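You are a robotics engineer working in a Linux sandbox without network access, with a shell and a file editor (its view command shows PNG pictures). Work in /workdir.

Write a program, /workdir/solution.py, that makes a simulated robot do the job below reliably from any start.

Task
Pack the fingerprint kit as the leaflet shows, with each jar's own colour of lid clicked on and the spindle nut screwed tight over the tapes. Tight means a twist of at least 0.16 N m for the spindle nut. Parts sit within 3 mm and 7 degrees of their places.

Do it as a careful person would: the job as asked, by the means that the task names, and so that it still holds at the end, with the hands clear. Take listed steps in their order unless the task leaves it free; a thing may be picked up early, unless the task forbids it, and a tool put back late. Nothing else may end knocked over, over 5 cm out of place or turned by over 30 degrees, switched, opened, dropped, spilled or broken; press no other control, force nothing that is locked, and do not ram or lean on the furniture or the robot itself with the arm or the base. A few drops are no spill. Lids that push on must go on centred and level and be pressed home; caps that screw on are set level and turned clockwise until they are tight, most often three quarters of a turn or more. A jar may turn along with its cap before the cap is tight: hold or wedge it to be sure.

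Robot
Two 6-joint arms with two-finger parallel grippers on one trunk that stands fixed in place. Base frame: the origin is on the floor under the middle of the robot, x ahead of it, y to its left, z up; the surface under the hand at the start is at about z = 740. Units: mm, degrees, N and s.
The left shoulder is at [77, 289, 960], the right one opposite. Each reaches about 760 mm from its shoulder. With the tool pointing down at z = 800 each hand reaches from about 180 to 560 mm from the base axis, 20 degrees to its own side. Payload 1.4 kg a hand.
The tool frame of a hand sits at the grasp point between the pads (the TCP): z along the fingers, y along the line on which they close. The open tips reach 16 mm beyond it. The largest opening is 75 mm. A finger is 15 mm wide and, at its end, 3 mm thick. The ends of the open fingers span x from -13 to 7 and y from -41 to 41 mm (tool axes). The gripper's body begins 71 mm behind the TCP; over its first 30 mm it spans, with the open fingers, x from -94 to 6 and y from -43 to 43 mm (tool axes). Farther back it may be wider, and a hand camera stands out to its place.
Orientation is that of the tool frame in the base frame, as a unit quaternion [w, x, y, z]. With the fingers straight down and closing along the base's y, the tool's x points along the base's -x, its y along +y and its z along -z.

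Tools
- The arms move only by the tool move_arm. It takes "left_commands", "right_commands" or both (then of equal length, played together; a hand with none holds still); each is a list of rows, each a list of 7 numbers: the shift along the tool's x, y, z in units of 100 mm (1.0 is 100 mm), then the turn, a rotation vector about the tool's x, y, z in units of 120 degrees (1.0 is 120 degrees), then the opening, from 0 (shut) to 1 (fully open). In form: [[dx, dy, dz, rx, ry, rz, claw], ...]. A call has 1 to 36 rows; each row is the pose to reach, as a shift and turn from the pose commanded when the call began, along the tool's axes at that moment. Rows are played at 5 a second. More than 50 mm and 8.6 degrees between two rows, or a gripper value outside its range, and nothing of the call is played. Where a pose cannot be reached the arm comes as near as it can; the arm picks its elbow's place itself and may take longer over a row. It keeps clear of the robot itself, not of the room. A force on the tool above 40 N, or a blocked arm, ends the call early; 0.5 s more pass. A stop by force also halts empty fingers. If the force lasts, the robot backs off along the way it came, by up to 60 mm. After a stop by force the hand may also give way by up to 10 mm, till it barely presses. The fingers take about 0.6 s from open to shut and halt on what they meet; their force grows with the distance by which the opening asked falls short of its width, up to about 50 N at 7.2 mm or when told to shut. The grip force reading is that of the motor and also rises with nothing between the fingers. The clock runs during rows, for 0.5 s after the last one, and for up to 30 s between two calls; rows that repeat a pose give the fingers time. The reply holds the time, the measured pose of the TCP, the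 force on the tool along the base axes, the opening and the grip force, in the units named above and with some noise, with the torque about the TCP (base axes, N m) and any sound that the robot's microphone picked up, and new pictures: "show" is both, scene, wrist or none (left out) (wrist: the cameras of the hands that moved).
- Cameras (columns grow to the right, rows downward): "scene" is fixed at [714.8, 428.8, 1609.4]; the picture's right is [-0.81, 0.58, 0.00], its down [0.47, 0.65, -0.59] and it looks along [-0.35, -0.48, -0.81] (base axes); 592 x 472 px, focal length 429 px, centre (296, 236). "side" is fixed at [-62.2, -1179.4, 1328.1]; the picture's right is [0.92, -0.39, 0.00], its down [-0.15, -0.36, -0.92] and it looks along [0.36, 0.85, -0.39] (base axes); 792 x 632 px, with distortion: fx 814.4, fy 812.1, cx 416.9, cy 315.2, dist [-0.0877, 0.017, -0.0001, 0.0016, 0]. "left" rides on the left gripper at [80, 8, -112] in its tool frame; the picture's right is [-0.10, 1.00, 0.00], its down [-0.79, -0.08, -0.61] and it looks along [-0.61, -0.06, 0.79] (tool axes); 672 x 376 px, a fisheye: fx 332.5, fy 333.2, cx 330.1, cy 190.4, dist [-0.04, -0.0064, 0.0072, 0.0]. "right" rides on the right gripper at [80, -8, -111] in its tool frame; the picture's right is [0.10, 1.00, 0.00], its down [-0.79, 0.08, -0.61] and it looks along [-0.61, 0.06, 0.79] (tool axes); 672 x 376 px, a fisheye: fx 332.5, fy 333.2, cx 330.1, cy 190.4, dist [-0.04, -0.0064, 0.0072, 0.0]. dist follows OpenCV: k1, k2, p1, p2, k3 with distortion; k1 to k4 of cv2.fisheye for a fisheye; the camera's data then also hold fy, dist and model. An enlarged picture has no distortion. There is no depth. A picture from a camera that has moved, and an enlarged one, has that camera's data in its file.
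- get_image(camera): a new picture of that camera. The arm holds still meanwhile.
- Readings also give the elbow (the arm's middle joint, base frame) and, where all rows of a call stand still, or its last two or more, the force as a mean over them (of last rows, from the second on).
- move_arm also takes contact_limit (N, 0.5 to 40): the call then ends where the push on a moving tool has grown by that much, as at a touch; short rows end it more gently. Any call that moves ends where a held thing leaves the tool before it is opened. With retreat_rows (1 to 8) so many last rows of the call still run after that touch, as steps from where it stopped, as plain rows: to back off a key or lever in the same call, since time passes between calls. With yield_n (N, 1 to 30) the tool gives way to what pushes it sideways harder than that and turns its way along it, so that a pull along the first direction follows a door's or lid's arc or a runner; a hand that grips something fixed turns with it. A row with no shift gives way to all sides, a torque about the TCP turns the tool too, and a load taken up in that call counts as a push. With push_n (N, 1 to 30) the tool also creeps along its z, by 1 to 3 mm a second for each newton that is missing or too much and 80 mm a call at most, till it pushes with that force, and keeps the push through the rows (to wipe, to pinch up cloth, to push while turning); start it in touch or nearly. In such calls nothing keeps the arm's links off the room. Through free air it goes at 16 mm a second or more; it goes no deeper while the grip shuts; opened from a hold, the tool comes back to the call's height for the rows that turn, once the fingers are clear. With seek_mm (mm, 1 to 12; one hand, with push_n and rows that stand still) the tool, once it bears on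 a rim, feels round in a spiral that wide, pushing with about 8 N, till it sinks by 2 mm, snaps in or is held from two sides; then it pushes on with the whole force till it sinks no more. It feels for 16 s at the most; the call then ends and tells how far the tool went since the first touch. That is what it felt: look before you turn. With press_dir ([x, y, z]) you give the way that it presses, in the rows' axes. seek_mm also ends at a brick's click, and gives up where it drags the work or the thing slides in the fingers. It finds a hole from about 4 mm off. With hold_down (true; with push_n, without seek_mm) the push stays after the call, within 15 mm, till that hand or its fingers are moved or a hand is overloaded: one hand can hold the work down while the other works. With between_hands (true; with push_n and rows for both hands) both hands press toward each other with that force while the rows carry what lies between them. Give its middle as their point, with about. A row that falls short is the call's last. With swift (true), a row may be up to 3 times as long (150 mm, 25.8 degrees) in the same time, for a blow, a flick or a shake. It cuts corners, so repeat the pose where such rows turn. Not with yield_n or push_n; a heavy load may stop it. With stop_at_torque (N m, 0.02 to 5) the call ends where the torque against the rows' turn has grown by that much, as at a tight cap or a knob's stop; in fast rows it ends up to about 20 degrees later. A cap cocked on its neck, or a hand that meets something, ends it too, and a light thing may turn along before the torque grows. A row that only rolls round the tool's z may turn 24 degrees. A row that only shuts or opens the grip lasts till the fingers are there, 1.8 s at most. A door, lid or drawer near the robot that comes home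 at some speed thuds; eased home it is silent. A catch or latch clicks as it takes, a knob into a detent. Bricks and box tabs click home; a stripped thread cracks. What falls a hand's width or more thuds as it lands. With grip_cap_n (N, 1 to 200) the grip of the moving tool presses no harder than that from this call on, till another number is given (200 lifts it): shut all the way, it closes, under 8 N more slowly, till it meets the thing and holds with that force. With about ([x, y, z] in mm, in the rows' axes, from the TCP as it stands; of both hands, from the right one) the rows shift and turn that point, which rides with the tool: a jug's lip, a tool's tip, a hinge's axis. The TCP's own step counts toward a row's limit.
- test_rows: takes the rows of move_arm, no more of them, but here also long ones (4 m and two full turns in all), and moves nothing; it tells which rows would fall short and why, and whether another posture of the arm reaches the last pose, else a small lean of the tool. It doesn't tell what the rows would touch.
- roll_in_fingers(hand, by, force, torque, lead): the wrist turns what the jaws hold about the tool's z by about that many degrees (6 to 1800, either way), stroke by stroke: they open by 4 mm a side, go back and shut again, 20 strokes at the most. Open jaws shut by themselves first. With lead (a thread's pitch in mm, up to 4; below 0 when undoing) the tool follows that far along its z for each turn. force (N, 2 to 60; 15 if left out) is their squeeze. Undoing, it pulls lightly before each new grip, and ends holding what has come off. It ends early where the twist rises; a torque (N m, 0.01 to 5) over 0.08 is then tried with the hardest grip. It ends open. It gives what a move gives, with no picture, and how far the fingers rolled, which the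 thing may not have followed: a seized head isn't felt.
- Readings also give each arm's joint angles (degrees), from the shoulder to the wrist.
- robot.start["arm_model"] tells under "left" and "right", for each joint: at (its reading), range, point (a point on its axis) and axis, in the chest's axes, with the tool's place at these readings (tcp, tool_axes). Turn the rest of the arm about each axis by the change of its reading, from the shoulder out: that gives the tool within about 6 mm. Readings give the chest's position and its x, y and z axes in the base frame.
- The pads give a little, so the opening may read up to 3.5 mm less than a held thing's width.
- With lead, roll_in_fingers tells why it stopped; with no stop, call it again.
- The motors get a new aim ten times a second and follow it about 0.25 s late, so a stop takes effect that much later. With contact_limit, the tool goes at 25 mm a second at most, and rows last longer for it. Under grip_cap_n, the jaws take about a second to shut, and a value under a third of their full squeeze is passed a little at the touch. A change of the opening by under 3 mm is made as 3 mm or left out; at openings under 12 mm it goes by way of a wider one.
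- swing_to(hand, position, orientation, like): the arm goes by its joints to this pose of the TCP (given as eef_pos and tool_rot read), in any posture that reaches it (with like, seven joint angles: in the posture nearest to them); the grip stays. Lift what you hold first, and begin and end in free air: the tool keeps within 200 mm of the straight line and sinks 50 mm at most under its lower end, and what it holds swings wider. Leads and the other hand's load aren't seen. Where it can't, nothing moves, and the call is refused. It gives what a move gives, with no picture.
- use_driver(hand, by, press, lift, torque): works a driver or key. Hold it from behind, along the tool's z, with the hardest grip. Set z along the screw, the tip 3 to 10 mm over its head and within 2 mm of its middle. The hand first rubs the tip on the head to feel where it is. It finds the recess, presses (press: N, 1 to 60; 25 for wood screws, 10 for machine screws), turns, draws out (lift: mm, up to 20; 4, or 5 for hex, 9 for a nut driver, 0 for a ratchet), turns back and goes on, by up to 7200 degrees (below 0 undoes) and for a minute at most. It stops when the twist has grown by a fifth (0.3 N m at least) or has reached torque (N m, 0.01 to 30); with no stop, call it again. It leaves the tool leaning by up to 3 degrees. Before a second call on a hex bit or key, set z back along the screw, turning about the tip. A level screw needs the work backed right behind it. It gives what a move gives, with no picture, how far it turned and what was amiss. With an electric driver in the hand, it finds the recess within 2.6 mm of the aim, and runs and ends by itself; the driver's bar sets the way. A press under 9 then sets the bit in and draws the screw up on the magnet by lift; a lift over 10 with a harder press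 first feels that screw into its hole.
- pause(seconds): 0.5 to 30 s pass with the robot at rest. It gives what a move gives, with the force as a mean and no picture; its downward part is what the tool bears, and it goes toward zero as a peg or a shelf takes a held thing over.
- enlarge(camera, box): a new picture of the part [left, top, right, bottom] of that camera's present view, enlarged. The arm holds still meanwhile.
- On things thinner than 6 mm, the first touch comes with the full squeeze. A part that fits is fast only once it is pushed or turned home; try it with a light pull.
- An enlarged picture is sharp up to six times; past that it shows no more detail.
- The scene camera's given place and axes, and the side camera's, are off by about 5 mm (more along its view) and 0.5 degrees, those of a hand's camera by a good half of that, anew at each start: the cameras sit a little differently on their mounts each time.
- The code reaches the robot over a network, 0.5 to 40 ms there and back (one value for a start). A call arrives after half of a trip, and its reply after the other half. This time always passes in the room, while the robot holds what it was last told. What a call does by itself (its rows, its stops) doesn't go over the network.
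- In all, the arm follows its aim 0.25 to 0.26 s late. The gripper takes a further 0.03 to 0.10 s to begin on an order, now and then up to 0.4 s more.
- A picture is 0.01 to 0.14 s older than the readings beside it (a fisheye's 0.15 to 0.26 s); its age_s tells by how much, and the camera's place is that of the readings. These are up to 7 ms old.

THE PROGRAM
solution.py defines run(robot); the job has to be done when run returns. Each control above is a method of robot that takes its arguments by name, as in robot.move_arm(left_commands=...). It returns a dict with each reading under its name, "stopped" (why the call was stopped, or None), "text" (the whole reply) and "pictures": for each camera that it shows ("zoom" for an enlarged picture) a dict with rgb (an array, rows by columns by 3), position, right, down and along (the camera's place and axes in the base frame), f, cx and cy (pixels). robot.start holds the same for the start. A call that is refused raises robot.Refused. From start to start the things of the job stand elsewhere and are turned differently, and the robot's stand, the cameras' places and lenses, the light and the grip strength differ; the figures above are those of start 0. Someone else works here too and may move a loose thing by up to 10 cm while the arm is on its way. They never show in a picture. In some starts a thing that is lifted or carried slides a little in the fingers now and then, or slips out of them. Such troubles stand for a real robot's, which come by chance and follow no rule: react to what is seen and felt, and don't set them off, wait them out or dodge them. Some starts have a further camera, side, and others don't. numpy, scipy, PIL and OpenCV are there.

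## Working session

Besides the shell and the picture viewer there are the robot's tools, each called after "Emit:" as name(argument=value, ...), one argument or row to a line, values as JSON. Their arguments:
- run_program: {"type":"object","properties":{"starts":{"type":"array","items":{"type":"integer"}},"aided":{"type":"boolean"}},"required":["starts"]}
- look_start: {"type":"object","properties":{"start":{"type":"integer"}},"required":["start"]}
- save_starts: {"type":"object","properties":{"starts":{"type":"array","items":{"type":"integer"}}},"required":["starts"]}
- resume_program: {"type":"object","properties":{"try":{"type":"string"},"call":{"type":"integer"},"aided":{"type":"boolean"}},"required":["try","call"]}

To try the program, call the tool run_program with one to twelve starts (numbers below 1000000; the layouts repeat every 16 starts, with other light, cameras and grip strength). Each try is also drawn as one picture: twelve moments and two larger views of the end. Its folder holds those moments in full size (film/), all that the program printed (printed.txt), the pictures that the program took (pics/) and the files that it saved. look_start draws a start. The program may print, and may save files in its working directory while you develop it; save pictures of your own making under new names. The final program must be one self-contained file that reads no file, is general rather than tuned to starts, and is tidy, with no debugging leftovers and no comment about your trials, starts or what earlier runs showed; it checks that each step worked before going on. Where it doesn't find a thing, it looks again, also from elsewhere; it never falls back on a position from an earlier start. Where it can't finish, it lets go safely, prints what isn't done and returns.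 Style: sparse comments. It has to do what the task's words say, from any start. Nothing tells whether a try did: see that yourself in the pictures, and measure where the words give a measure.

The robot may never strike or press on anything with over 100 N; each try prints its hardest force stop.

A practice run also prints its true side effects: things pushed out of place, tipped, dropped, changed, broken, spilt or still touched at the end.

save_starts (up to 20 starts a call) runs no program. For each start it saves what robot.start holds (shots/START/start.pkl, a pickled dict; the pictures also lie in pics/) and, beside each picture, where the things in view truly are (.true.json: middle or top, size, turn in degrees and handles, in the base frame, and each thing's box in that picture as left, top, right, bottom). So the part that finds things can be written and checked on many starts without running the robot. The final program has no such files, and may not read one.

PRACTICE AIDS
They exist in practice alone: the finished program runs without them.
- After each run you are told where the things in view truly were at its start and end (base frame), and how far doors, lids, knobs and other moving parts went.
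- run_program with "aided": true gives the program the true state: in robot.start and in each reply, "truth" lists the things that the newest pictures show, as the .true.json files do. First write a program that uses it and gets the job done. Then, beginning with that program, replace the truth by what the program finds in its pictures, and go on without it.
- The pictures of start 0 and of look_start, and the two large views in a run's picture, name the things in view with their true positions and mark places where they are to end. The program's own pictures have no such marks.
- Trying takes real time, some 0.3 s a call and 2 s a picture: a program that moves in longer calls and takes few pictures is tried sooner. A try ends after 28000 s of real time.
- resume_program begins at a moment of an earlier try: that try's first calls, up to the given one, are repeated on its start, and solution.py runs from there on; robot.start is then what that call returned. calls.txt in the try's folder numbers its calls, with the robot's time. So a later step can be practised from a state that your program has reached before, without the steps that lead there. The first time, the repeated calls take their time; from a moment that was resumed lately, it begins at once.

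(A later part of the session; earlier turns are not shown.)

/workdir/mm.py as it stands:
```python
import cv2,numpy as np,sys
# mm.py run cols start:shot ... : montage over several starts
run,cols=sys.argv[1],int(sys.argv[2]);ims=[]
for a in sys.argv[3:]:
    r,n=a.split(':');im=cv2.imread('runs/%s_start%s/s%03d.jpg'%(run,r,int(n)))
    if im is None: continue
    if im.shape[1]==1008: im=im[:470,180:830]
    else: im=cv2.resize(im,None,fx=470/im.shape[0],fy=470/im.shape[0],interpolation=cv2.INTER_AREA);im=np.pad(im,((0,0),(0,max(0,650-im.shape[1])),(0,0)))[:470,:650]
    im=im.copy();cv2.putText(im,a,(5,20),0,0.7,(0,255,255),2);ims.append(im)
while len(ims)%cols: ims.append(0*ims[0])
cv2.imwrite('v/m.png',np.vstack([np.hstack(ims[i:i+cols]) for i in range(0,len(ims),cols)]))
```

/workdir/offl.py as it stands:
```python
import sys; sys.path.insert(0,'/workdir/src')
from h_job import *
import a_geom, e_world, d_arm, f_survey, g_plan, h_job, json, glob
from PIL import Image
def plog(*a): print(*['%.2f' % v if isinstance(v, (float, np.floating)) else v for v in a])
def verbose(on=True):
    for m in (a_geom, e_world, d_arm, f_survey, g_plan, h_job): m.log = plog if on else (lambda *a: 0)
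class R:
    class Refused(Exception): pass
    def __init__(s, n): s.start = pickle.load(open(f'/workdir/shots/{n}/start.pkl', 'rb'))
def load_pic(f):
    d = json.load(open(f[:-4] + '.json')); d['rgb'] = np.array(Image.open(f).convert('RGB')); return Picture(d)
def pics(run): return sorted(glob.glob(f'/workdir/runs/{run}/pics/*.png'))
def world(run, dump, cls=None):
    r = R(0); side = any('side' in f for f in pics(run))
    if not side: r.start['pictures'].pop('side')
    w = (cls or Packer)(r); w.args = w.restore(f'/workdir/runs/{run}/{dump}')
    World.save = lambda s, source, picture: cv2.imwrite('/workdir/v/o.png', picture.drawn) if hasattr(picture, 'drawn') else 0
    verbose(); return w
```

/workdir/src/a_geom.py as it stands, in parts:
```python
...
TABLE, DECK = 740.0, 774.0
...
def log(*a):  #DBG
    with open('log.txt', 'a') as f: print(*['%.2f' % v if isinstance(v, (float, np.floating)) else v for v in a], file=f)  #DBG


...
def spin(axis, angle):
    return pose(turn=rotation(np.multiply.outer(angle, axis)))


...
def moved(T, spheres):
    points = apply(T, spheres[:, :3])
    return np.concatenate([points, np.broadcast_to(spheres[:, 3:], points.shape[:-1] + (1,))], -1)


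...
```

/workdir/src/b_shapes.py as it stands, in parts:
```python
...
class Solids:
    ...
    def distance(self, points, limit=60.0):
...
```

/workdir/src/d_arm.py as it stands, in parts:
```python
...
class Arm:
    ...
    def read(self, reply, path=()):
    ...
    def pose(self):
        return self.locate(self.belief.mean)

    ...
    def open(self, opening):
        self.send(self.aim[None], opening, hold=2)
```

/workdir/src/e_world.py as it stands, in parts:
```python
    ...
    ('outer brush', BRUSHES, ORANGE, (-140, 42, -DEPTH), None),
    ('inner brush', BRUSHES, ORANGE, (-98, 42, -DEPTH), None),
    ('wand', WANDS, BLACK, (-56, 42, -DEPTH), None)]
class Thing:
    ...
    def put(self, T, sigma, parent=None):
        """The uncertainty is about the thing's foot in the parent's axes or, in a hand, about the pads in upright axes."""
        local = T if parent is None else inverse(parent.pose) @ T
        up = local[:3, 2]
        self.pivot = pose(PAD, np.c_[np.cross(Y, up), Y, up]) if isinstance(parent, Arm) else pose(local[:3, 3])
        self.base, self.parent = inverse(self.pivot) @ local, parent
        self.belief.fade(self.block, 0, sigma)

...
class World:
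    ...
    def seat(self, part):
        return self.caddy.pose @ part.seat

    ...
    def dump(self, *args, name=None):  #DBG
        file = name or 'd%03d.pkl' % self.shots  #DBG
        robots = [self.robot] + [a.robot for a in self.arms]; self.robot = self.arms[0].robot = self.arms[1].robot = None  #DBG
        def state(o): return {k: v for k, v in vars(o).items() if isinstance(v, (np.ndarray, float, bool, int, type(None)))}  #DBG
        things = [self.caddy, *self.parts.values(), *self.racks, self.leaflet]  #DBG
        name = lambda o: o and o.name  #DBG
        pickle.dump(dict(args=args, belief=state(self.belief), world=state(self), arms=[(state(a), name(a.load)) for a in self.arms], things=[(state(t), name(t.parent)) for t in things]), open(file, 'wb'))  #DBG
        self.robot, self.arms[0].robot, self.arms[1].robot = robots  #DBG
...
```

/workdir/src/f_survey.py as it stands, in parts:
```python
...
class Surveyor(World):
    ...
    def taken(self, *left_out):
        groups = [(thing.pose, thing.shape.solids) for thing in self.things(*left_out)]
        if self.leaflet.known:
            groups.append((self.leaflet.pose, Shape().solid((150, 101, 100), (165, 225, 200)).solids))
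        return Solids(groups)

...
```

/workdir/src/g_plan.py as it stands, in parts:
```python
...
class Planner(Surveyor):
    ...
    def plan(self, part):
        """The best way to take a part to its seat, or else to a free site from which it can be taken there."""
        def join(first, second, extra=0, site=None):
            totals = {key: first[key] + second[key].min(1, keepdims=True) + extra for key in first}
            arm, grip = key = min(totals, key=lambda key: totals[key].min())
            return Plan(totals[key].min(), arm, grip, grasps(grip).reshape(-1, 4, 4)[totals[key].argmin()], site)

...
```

View /workdir/runs/057_start190/film.png

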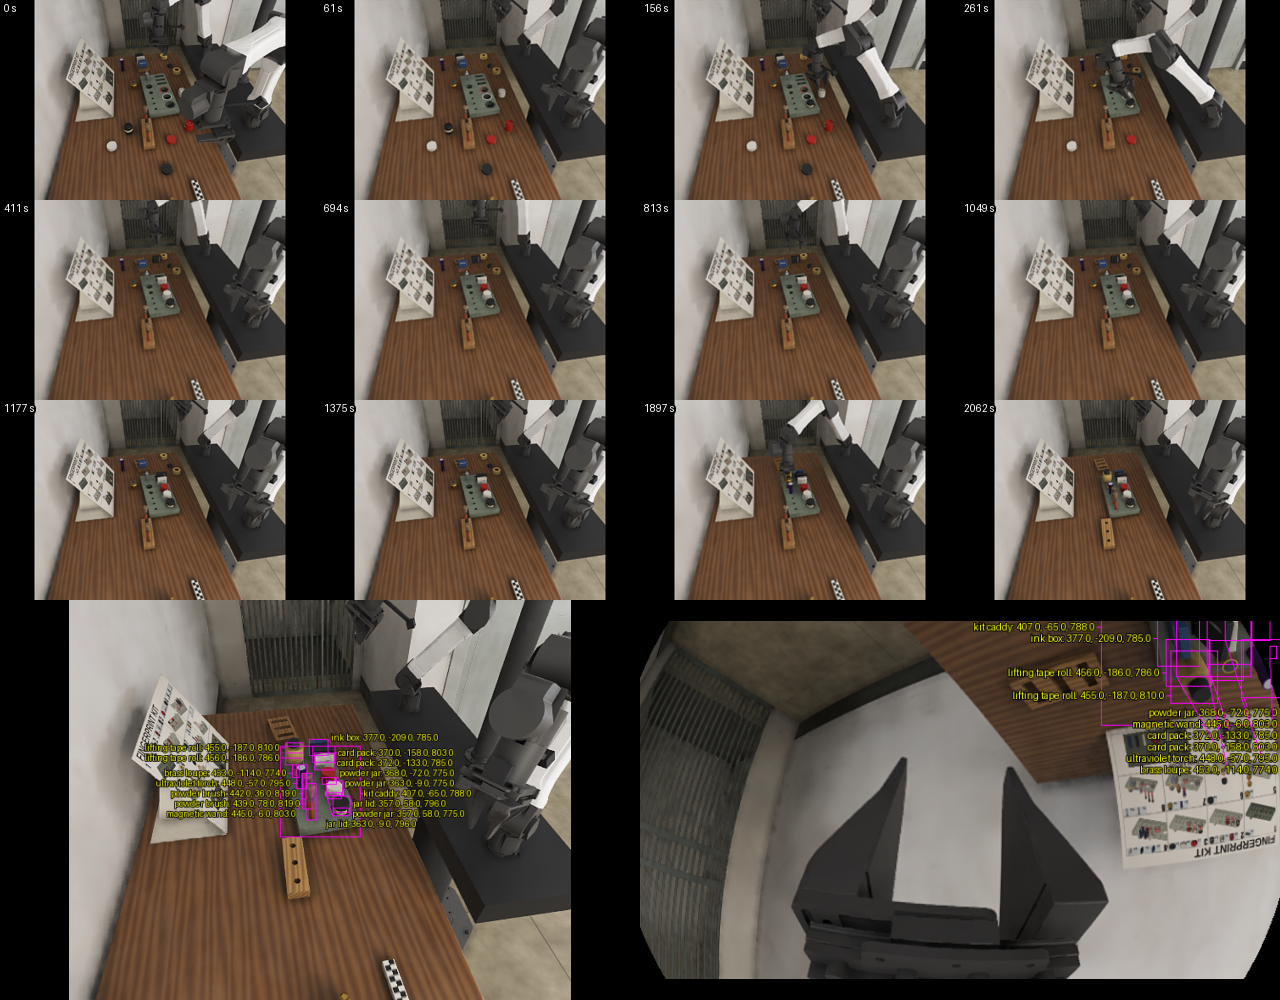

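```bash
cd /workdir && awk '/===== black cards/{on=1} /===== ink box/{on=0} on' runs/057_start190/log.txt | grep -v "^      " | awk '/shot/{s=$2;next} /FAILURE|off \[|found|travel|seated|REPLY/{print s": "$0}' | cut -c1-170; grep -n "held thing left" runs/057_start190/log.txt | cut -c1-300
```

```text
:   travel right [ 486.24 -448.88  860.06] via 0.00 0.00 860.06 360.00 1.46 [0.96 0.9  1.  ]
83:   off [ 0.05  0.17 -0.57 -0.07  0.2   0.25]
84:   travel right [ 374.48 -172.93  858.82] via 0.00 0.00 837.80 280.00 1.00 [0.64 0.66 0.74]
84:     REPLY {'stopped': 'stopped in row 7 (right hand): the held thing left the tool; the commanded pose is now the measured one', 'stopped in row 7 (right hand)': 'the
84: FAILURE black cards the arm was stopped on its way 
84:   travel right [ 203.08 -409.86 1052.35] via 0.00 0.00 897.29 800.00 2.14 [1. 1. 1.]
106: found black cards 0.62 [ 356.18 -431.68] 104.50 next [0. 0.]
106: found spindle nut 0.88 [ 278.  -362.6] 0.00 next [0.   0.51]
112:   travel right [ 361.26 -433.98  860.  ] via 0.00 0.00 860.00 800.00 1.79 [1. 1. 1.]
118: FAILURE black cards the hand does not get to its place 
118:   travel right [ 202.88 -409.47 1052.38] via 0.00 0.00 871.59 800.00 2.13 [1. 1. 1.]
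146:   travel right [ 361.99 -438.54  858.43] via 0.00 0.00 858.43 800.00 1.79 [1. 1. 1.]
150:   off [ 0.95 -0.27  0.68  0.28  0.16  0.25]
150: FAILURE black cards the fingers did not close on it 
150:   travel right [ 202.26 -409.72 1052.39] via 0.00 0.00 865.87 800.00 2.13 [1. 1. 1.]
172: found black cards 0.52 [ 363.03 -429.99] 104.50 next [0. 0.]
172: found spindle nut 0.88 [ 276.5  -362.79] 0.00 next [0.  0.5]
178:   travel right [ 367.7  -430.79  859.84] via 0.00 0.00 859.84 800.00 1.78 [1. 1. 1.]
184:   off [-0.21  0.02  0.68 -0.37 -0.01 -0.19]
184: FAILURE black cards the fingers did not close on it 
184:   travel right [ 202.44 -409.49 1052.58] via 0.00 0.00 867.45 800.00 2.13 [1. 1. 1.]
206: found black cards 0.42 [ 366.42 -431.26] 101.50 next [0. 0.]
206: found spindle nut 0.86 [ 278.  -361.2] 0.00 next [0.   0.51]
212:   travel right [ 371.75 -424.63  860.34] via 0.00 0.00 860.34 800.00 1.75 [1. 1. 1.]
218:   off [-1.13 -0.24  1.18  0.18  0.36 -0.03]
218: FAILURE black cards the fingers did not close on it 
218:   travel right [ 201.8  -409.27 1052.54] via 0.00 0.00 869.06 800.00 2.12 [1. 1. 1.]
240: found black cards 0.36 [ 365.35 -430.87] 103.00 next [0. 0.]
240: found spindle nut 0.88 [ 278.   -362.89] 0.00 next [0.   0.49]
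246:   travel right [ 369.02 -427.37  858.38] via 0.00 0.00 858.38 800.00 1.75 [1. 1. 1.]
252:   off [ 0.    0.43 -0.39 -0.23  0.1   0.11]
252: FAILURE black cards the fingers did not close on it 
252:   travel right [ 201.66 -409.19 1052.62] via 0.00 0.00 865.81 800.00 2.12 [1. 1. 1.]
274: found spindle nut 0.87 [ 276.5  -361.25] 0.00 next [0.   0.49]
274: found black cards 0.26 [ 365.5  -402.58] 89.00 next [0.]
280:   travel right [ 368.9  -402.68  860.49] via 0.00 0.00 860.49 800.00 1.75 [1. 1. 1.]
286:   off [ 0.1  -0.29  0.69  0.01  0.04  0.1 ]
286: FAILURE black cards the fingers did not close on it 
286:   travel right [ 201.72 -409.33 1052.92] via 0.00 0.00 867.26 800.00 2.12 [1. 1. 1.]
308: found black cards 0.43 [ 369.24 -434.25] 100.00 next [0. 0.]
308: found spindle nut 0.87 [ 276.5  -361.34] 0.00 next [0.   0.52]
314:   travel right [ 376.39 -429.51  859.65] via 0.00 0.00 859.65 800.00 2.08 [1. 1. 1.]
320:   off [ 0.05 -0.98  0.74  0.07  0.14  0.05]
321:   travel right [ 371.06 -172.36  856.25] via 0.00 0.00 834.08 280.00 1.01 [0.8  0.67 0.75]
330:   seated black cards [-4.71 -0.62 12.99] 0.99 caddy [404.48 -65.52 774.14]
330: FAILURE black cards it does not sit right 
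358:   travel right [ 371.23 -167.31  876.53] via 0.00 0.00 876.53 800.00 1.78 [1. 1. 1.]
360: FAILURE black cards the arm was stopped on its way down 
360:   travel right [ 201.64 -409.3  1052.84] via 0.00 0.00 893.41 800.00 2.12 [1. 1. 1.]
388:   travel left [ 370.73 -161.93  877.06] via 0.00 0.00 877.06 800.00 1.79 [1. 1. 1.]
392:   off [ 0.9  -0.34 -0.53  0.    0.25 -0.16]
392: FAILURE black cards the fingers did not close on it 
392:   travel left [ 206.39  397.73 1045.44] via 0.00 0.00 884.15 800.00 2.20 [1. 1. 1.]
414: found seated black cards
500:   seated black cards [ 0.52 -0.45  0.11] 0.90 caddy [404.35 -65.38 774.18]
589:    REPLY {'stopped': 'stopped in row 7 (right hand): the held thing left the tool; the commanded pose is now the measured one', 'stopped in row 7 (right hand)': 'the held thing left the tool; the commanded pose is now the measured one'} ['stopped in row 7 (right hand): the held thing left the t
```

```bash
cd /workdir && python3 mm.py 057 3 190:113 190:116 190:147 190:179 190:315 190:321 190:322 190:328 190:389
```

```text
(no output)
```

View /workdir/v/m.png

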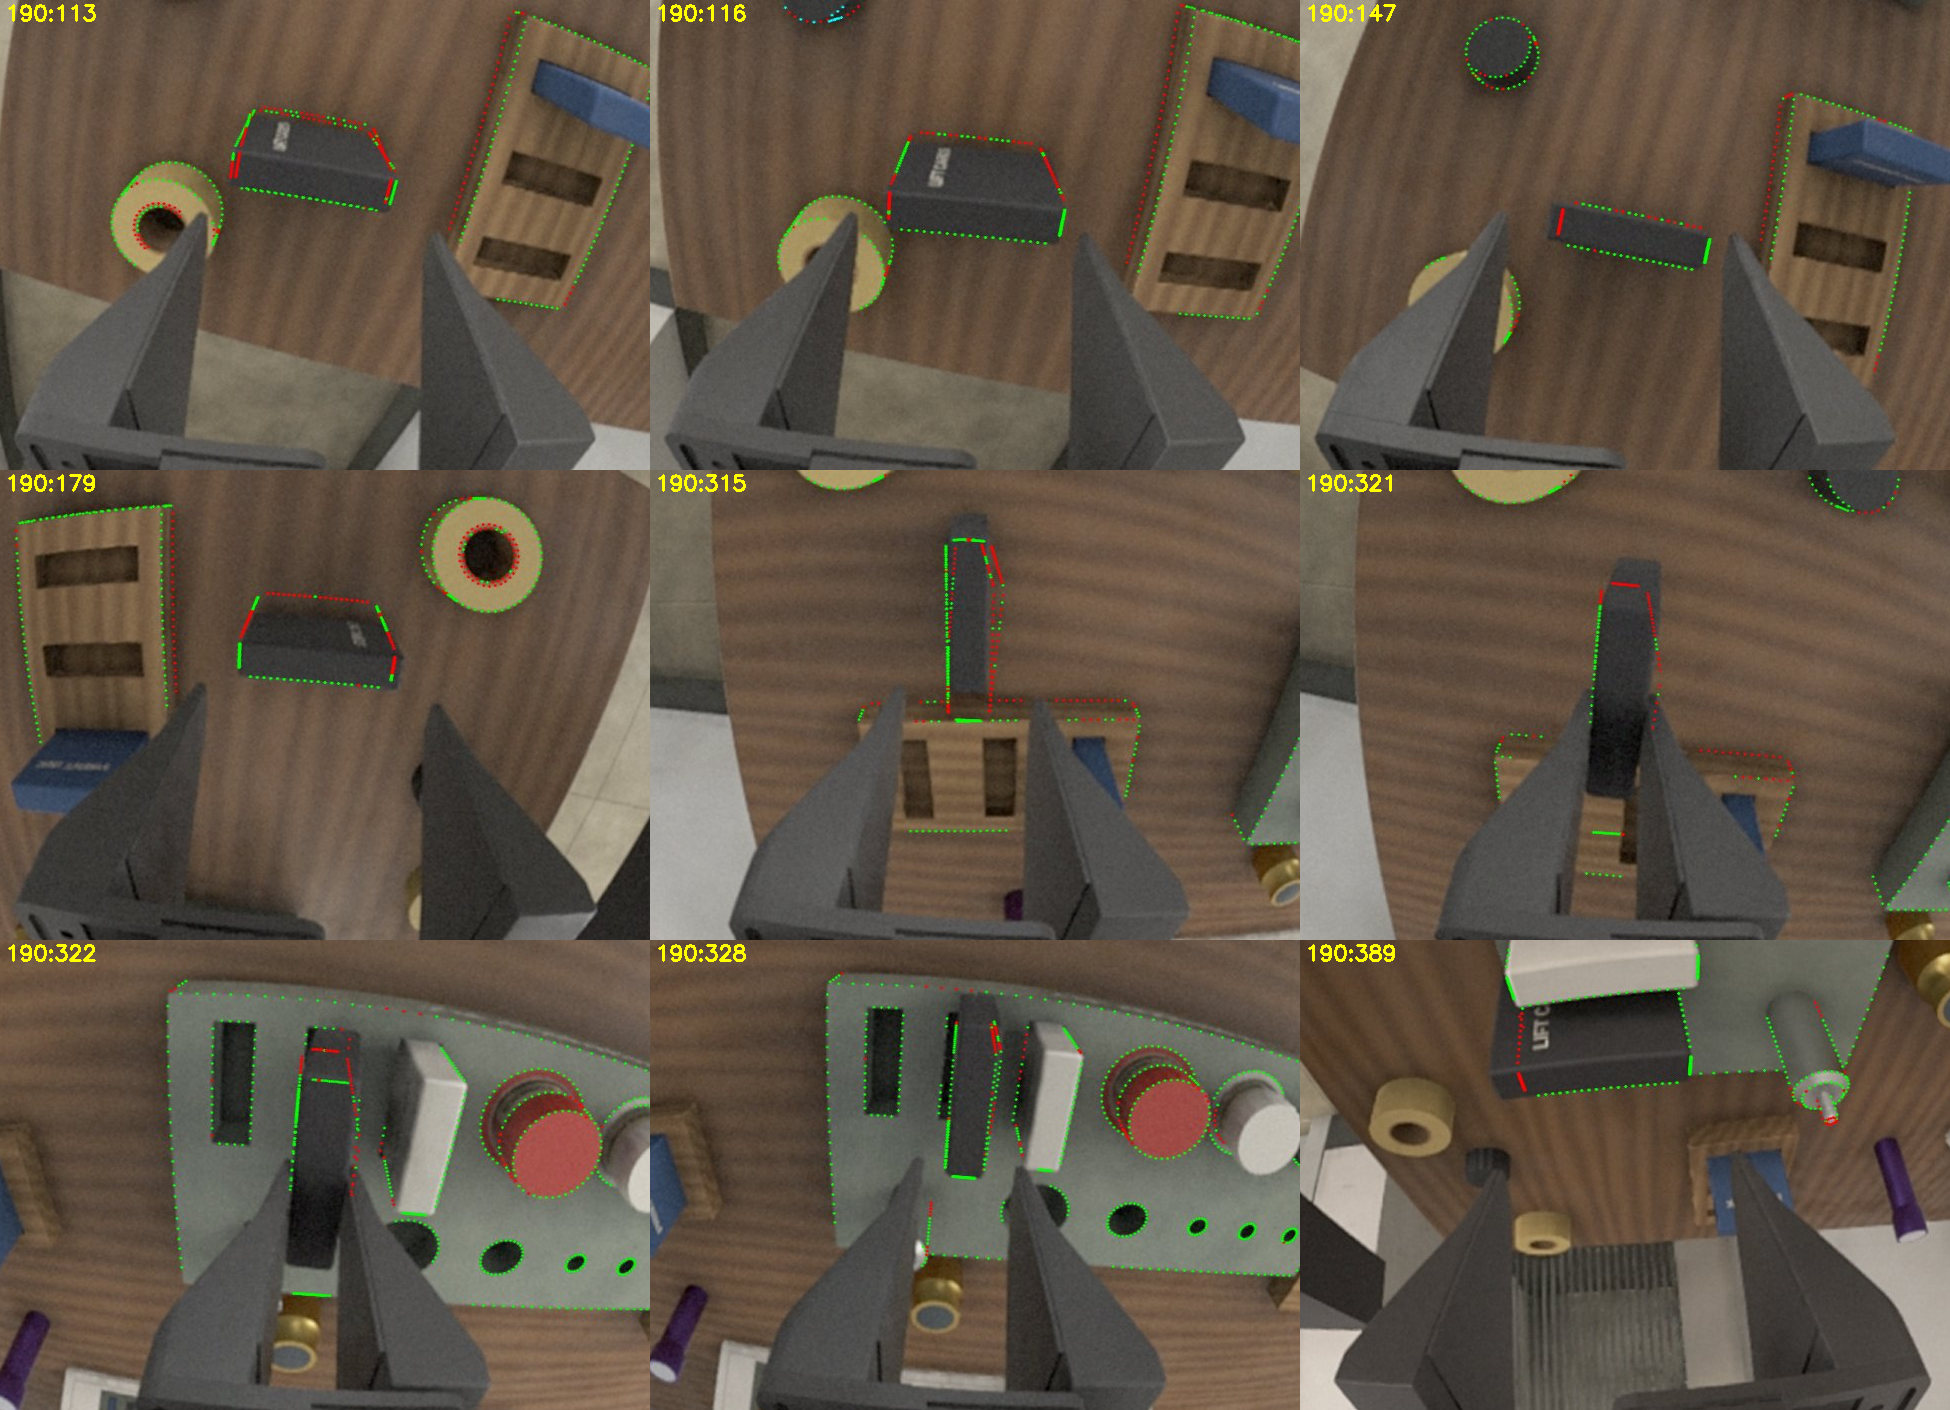

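```bash
cd /workdir; cat > t61.py <<'E'
from offl import *
import os,collections,re
rng=np.random.default_rng(int(sys.argv[1]))
rests={'flat':pose(8*Z)@spin(Y,90),'side':pose(28*Z)@spin(X,90),'torch':pose(11.9*Z)@spin(Y,88),'loupe':pose(19*Z)@spin(Y,90),'brush':pose(6*Z)@spin(Y,87.3),'wand':pose(6*Z)@spin(Y,88.7)}
cases=[('black cards','flat'),('black cards','side'),('torch','torch'),('loupe','loupe'),('inner brush','brush'),('wand','wand')]
res=collections.defaultdict(list)
for s in sys.argv[2:]:
    run='057_start'+s
    shots={};n=0
    for l in open(f'runs/{run}/log.txt'):
        if l.startswith('   shot'): n=int(l.split()[1])
        if l.startswith('====='): shots.setdefault(' '.join(l.split()[1:-1]),n)
    for name,rest in cases:
        w=world(run,'d%03d.pkl'%shots[name]);verbose(False);part=w.parts[name]
        a,b=part.pose[:3,3],w.seat(part)[:3,3]
        for k in range(2):
            while True:
                p=a+(b-a)*rng.uniform(0,0.5)+rng.normal(0,45,3);p[2]=TABLE
                T=pose(p)@spin(Z,rng.uniform(0,360))@rests[rest]
                pts=moved(T,part.shape.spheres)
                if (w.taken(part).distance(pts[:,:3])-pts[:,3]).min()>2 and p[0]>200: break
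            part.put(T,[1]*6);t=time.time()
            try: pl=w.plan(part);r=(round(pl.cost),pl.arm.name[0],round(np.degrees(np.arcsin(-pl.grasp[2,0]))),pl.site is not None)
            except Failure: r=None
            res[rest].append(r)
for k,v in res.items(): print(k,sum(r is not None for r in v),len(v),v)
E
(timeout 570 python3 t61.py 1 188 190 191 192 193 194 > v/a.txt 2>&1 & timeout 570 python3 t61.py 2 195 196 197 198 199 200 > v/b.txt 2>&1; wait); cat v/a.txt v/b.txt
```

```text
flat 2 12 [None, None, None, (32, 'r', 56, False), (30, 'r', 59, False), None, None, None, None, None, None, None]
side 4 12 [(47, 'r', -30, True), None, (39, 'l', -30, False), None, (35, 'r', 53, True), (35, 'r', 54, True), None, None, None, None, None, None]
torch 5 12 [(26, 'r', 53, False), (32, 'r', 59, False), None, None, (25, 'r', 60, False), None, (19, 'r', 53, False), None, None, None, None, (19, 'r', 53, False)]
loupe 3 12 [None, None, None, None, None, None, None, None, None, (15, 'r', 60, False), (21, 'r', 53, False), (48, 'r', 60, False)]
brush 1 12 [None, None, None, None, None, None, None, (21, 'l', 58, False), None, None, None, None]
wand 3 12 [None, None, (31, 'l', 59, False), None, (24, 'l', 59, False), None, None, None, None, None, (23, 'l', 59, False), None]
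flat 0 12 [None, None, None, None, None, None, None, None, None, None, None, None]
side 5 12 [(42, 'r', 58, True), None, None, (49, 'r', -30, True), None, (30, 'r', 59, False), None, None, None, (49, 'r', -30, True), (40, 'l', -30, False), None]
torch 5 12 [None, (18, 'r', 60, False), (17, 'r', 60, False), None, None, None, (16, 'r', 56, False), (18, 'r', 60, False), None, None, None, (19, 'r', 53, False)]
loupe 3 12 [None, None, None, None, (14, 'r', 60, False), (35, 'l', 60, False), None, None, None, None, (26, 'r', 55, True), None]
brush 5 12 [(21, 'l', 56, False), None, (23, 'r', 59, False), (20, 'l', 59, False), None, (19, 'l', 59, False), None, None, None, None, (24, 'l', 60, False), None]
wand 0 12 [None, None, None, None, None, None, None, None, None, None, None, None]
```

```bash
cd /workdir && cat > t62.py <<'E'
import glob,re
n=0;seen=set()
for f in sorted(glob.glob('runs/0[345]*_start*/log.txt')):
    L=open(f).read().split('\n')
    if not any('===== wand' in l or '===== torch' in l for l in L) or 'resume' in L[0]: continue
    n+=1;part='';prev=[];k=0
    for i,l in enumerate(L):
        if l.startswith('====='): part=' '.join(l.split()[1:-1])
        if l.startswith('  gripped'): k+=1
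        if 'held thing left' in l or (l.startswith('FAILURE') and 'slipped' in l and not any('held thing left' in x for x in L[max(0,i-25):i])):
            print(f[5:17],'%-12s'%part,'grip#',k,'after:',prev[-1][:22].strip(),'|',re.findall(r'row \d+',l)[:1],'thud' in l)
        if l.startswith(('  gripped','  travel','  crept','  align','    lower','  RIM','  bring','  entered')): prev.append(l)
print(n,'runs')
E
python3 t62.py
```

```text
043_start142 black cards  grip# 8 after: travel right [ 375.0 | ['row 6'] False
049_start144 lower tape   grip# 10 after: gripped 53.00 | ['row 6'] False
049_start151 black jar    grip# 1 after: gripped 40.60 | ['row 6'] False
049_start151 torch        grip# 26 after: gripped 28.20 | ['row 6'] False
049_start151 loupe        grip# 28 after: travel right [329.02 | ['row 5'] True
050_start120 red jar      grip# 3 after: travel left [356.17 | ['row 6'] False
050_start121 red jar      grip# 3 after: gripped 41.00 | ['row 7'] False
050_start139 red jar      grip# 3 after: gripped 41.10 | ['row 7'] False
050_start142 white cards  grip# 7 after: gripped 55.50 | ['row 7'] False
050_start144 black lid    grip# 4 after: travel left [262.35 | ['row 8'] True
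050_start151 upper tape   grip# 11 after: travel right [322.9 | ['row 11'] False
051_start156 lower tape   grip# 10 after: travel right [ 536.5 | ['row 18'] True
052_start161 loupe        grip# 26 after: gripped 35.30 | ['row 6'] False
052_start162 upper tape   grip# 11 after: gripped 53.20 | ['row 7'] False
057_start190 black cards  grip# 8 after: travel right [ 374.4 | ['row 7'] False
057_start195 red jar      grip# 3 after: gripped 40.50 | ['row 7'] False
98 runs
```

```bash
cd /workdir && cat t56.py; cat calls.py; cat ed.py; python3 - <<'E'
import json,glob
print(open(glob.glob('/workdir/shots/0/pics/*scene*.true.json')[0]).read()[:900])
E
for s in 191 193 194 197 199; do python3 calls.py 057_start$s | grep "white cards" | head -1; ls runs/057_start$s/pics | grep -c side; done
```

```text
# replays surveys after failures: colour match at each part's seat
from offl import *
import re, multiprocessing as mp
def collect(pat):
    out=[]
    for d in sorted(glob.glob('/workdir/runs/'+pat)):
        L=open(d+'/log.txt').read().split('\n');calls=[l.split() for l in open(d+'/calls.txt') if l[0].isdigit()];n=0;cur=None;k=0
        files=sorted(glob.glob(d+'/pics/*.png'),key=lambda f:int(f.split('/')[-1].split('_')[0]));files=[f for f in files if '/000_' not in f];calls=list(zip([c for c in calls if c[3] in('get_image','enlarge')],files))
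        for l in L:
            if l.startswith('FAILURE'): cur=[n,None]
            elif l.startswith('   shot'):
                n=int(l.split()[1]);t=float(l.split()[3])
                if cur and cur[1] is None: cur[1]=t
            elif l.startswith('  bring'): cur=None
            elif l.startswith('gone') and cur:
                fs=[f for c,f in calls if cur[1]-0.15<=float(c[1])<=t+0.5];k+=1
                if k<4: out.append((d.split('/')[-1],'d%03d.pkl'%cur[0],fs))
                cur=None
    return out
def one(item):
    run,dump,fs=item
    w=world(run,dump);verbose(False);views=[]
    for a in w.arms: a.q=PARKED.copy();a.width=75
    for f in fs:
        pic=load_pic(f);name=f.split('_')[-1][:-4]
        if name in SIDES:
            arm=w.arms[name=='right'];q=backward(arm.side,pic.nominal@inverse(arm.eye));arm.play=arm.play_after(q-arm.q);arm.q=q;w.belief.fade(arm.wander,0,WANDER);src=arm
        else: src=min(w.cameras,key=lambda c:norm(c.picture.nominal[:3,3]-pic.nominal[:3,3]))
        w.observe(src,pic,[w.caddy]);views.append(w.view(src,pic))
        if name in SIDES: arm.q=PARKED.copy()
    return run,dump,len(fs),[(p.name,p.done,p.known,p.patch.match(views,w.seat(p)[None])[0]) for p in w.parts.values()]
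if __name__=='__main__':
    items=sum([collect(p) for p in sys.argv[1:]],[]);os.chdir('/tmp');print(len(items),flush=True)
    with mp.Pool(2) as p: R=p.map(one,items,1)
    pickle.dump(R,open('/workdir/v/t56.pkl','wb'))
    for i,row in enumerate(KIT):
        print(row[0].ljust(12),'in:',np.sort([r[3][i][3] for r in R if r[3][i][1]])[:7],' out:',np.sort([r[3][i][3] for r in R if not r[3][i][1]])[-6:])
import sys,pickle,glob,re
d='runs/'+sys.argv[1]
calls=[l.split() for l in open(d+'/calls.txt')]
shot=0
for l in open(d+'/log.txt'):
    if l.startswith('   shot'): shot=int(l.split()[1])
    if l.startswith(('=====','FAILURE')):
        try: s=pickle.load(open(d+'/d%03d.pkl'%shot,'rb'))
        except Exception: continue
        t=max(float(a[0]['clock']) for a in s['arms'])
        c=[c for c in calls if c[3] in('move_arm','swing_to') and abs(float(c[1])-t)<0.11]
        print(l.strip()[:50].ljust(50),'d%03d'%shot,t,c[:1])
def sub(f,a,b,n=1):
    f='src/'+f if not f.startswith(('src','exp')) else f
    s=open(f).read(); assert a in s,(f,a); open(f,'w').write(s.replace(a,b) if n==0 else s.replace(a,b,n))
{"time_s": 0.0, "things": [{"name": "kit caddy", "centre": [383.0, -36.0, 788.0], "size": [340.0, 160.0, 96.0], "yaw": 5.0, "tilt": 0, "foot_top_z": [740.0, 836.0], "box": [217, 202, 367, 320]}, {"name": "powder jar", "centre": [244.0, 143.0, 763.0], "size": [42.0, 42.0, 46.0], "yaw": -52.0, "tilt": 0, "foot_top_z": [740.0, 786.0], "box": [379, 262, 400, 286]}, {"name": "powder jar", "centre": [378.0, 354.0, 763.0], "size": [42.0, 42.0, 46.0], "yaw": -165.0, "tilt": 0, "foot_top_z": [740.0, 786.0], "box": [400, 370, 425, 397]}, {"name": "powder jar", "centre": [554.0, 276.0, 763.0], "size": [42.0, 42.0, 46.0], "yaw": 99.0, "tilt": 0, "foot_top_z": [740.0, 786.0], "box":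 [306, 391, 328, 419]}, {"name": "powder brush", "centre": [454.0, 245.0, 813.0], "size": [24.0, 24.0, 134.0], "yaw": -94.0, "tilt": 0, "foot_top_z": [746.0, 880.0], "box": [344, 333, 360, 364]}, {"name": "powder brush", "
===== white cards 75.41                            d075 353.5 [['199', '353.5', 's', 'move_arm']]
4
===== white cards 64.62                            d069 342.4 [['195', '342.4', 's', 'move_arm']]
4
===== white cards 70.38                            d073 376.9 [['218', '376.9', 's', 'move_arm']]
4
===== white cards 90.11                            d081 435.5 [['246', '435.5', 's', 'move_arm']]
4
===== white cards 64.65                            d077 354.0 [['206', '354.0', 's', 'move_arm']]
6
```

```bash
cd /workdir && ls && wc -l src/*.py
```

```text
base.py
bench.py
cal1.pkl
cal2.py
cal3.py
calls.py
cam.py
det0.pkl
det8.pkl
drift.py
ed.py
ent.py
exp.py
exp_a.py
exp_cal.py
exp_fault.py
exp_nut.py
exp_nut2.py
exp_nut3.py
exp_nut4.py
exp_res.py
exp_servo.py
exp_swiv.py
fingerG.npy
fitprof.py
inhand.py
ins.sh
lay.py
lg.sh
lint.py
log.txt
mk.sh
mm.py
mont.py
mz.py
off.py
offl.py
old
pics
pt.sh
rim.py
runs
sh.py
shots
slips.py
solution.py
src
st.py
start0
surv.py
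t.py
t10.py
t11.py
t12.py
t13.py
t14.py
t15.py
t16.py
t17.py
t18.py
t19.py
t2.py
t20.py
t21.py
t22.py
t23.py
t24.py
t25.py
t26.py
t27.py
t28.py
t29.py
t3.py
t30.py
t31.py
t32.py
t33.py
t34.py
t35.py
t36.py
t37.py
t38.py
t39.py
t4.py
t40.py
t41.py
t42.py
t43.py
t44.py
t45.py
t46.py
t47.py
t48.py
t49.py
t5.py
t50.py
t51.py
t52.py
t53.py
t54.py
t55.py
t56.py
t57.py
t58.py
t59.py
t6.py
t60.py
t61.py
t62.py
t7.py
t8.py
t9.py
v
  209 src/a_geom.py
  172 src/b_shapes.py
  176 src/c1_track.py
  101 src/c2_detect.py
  245 src/d_arm.py
  252 src/e_world.py
  161 src/f_survey.py
  174 src/g_plan.py
  386 src/h_job.py
 1876 total
```

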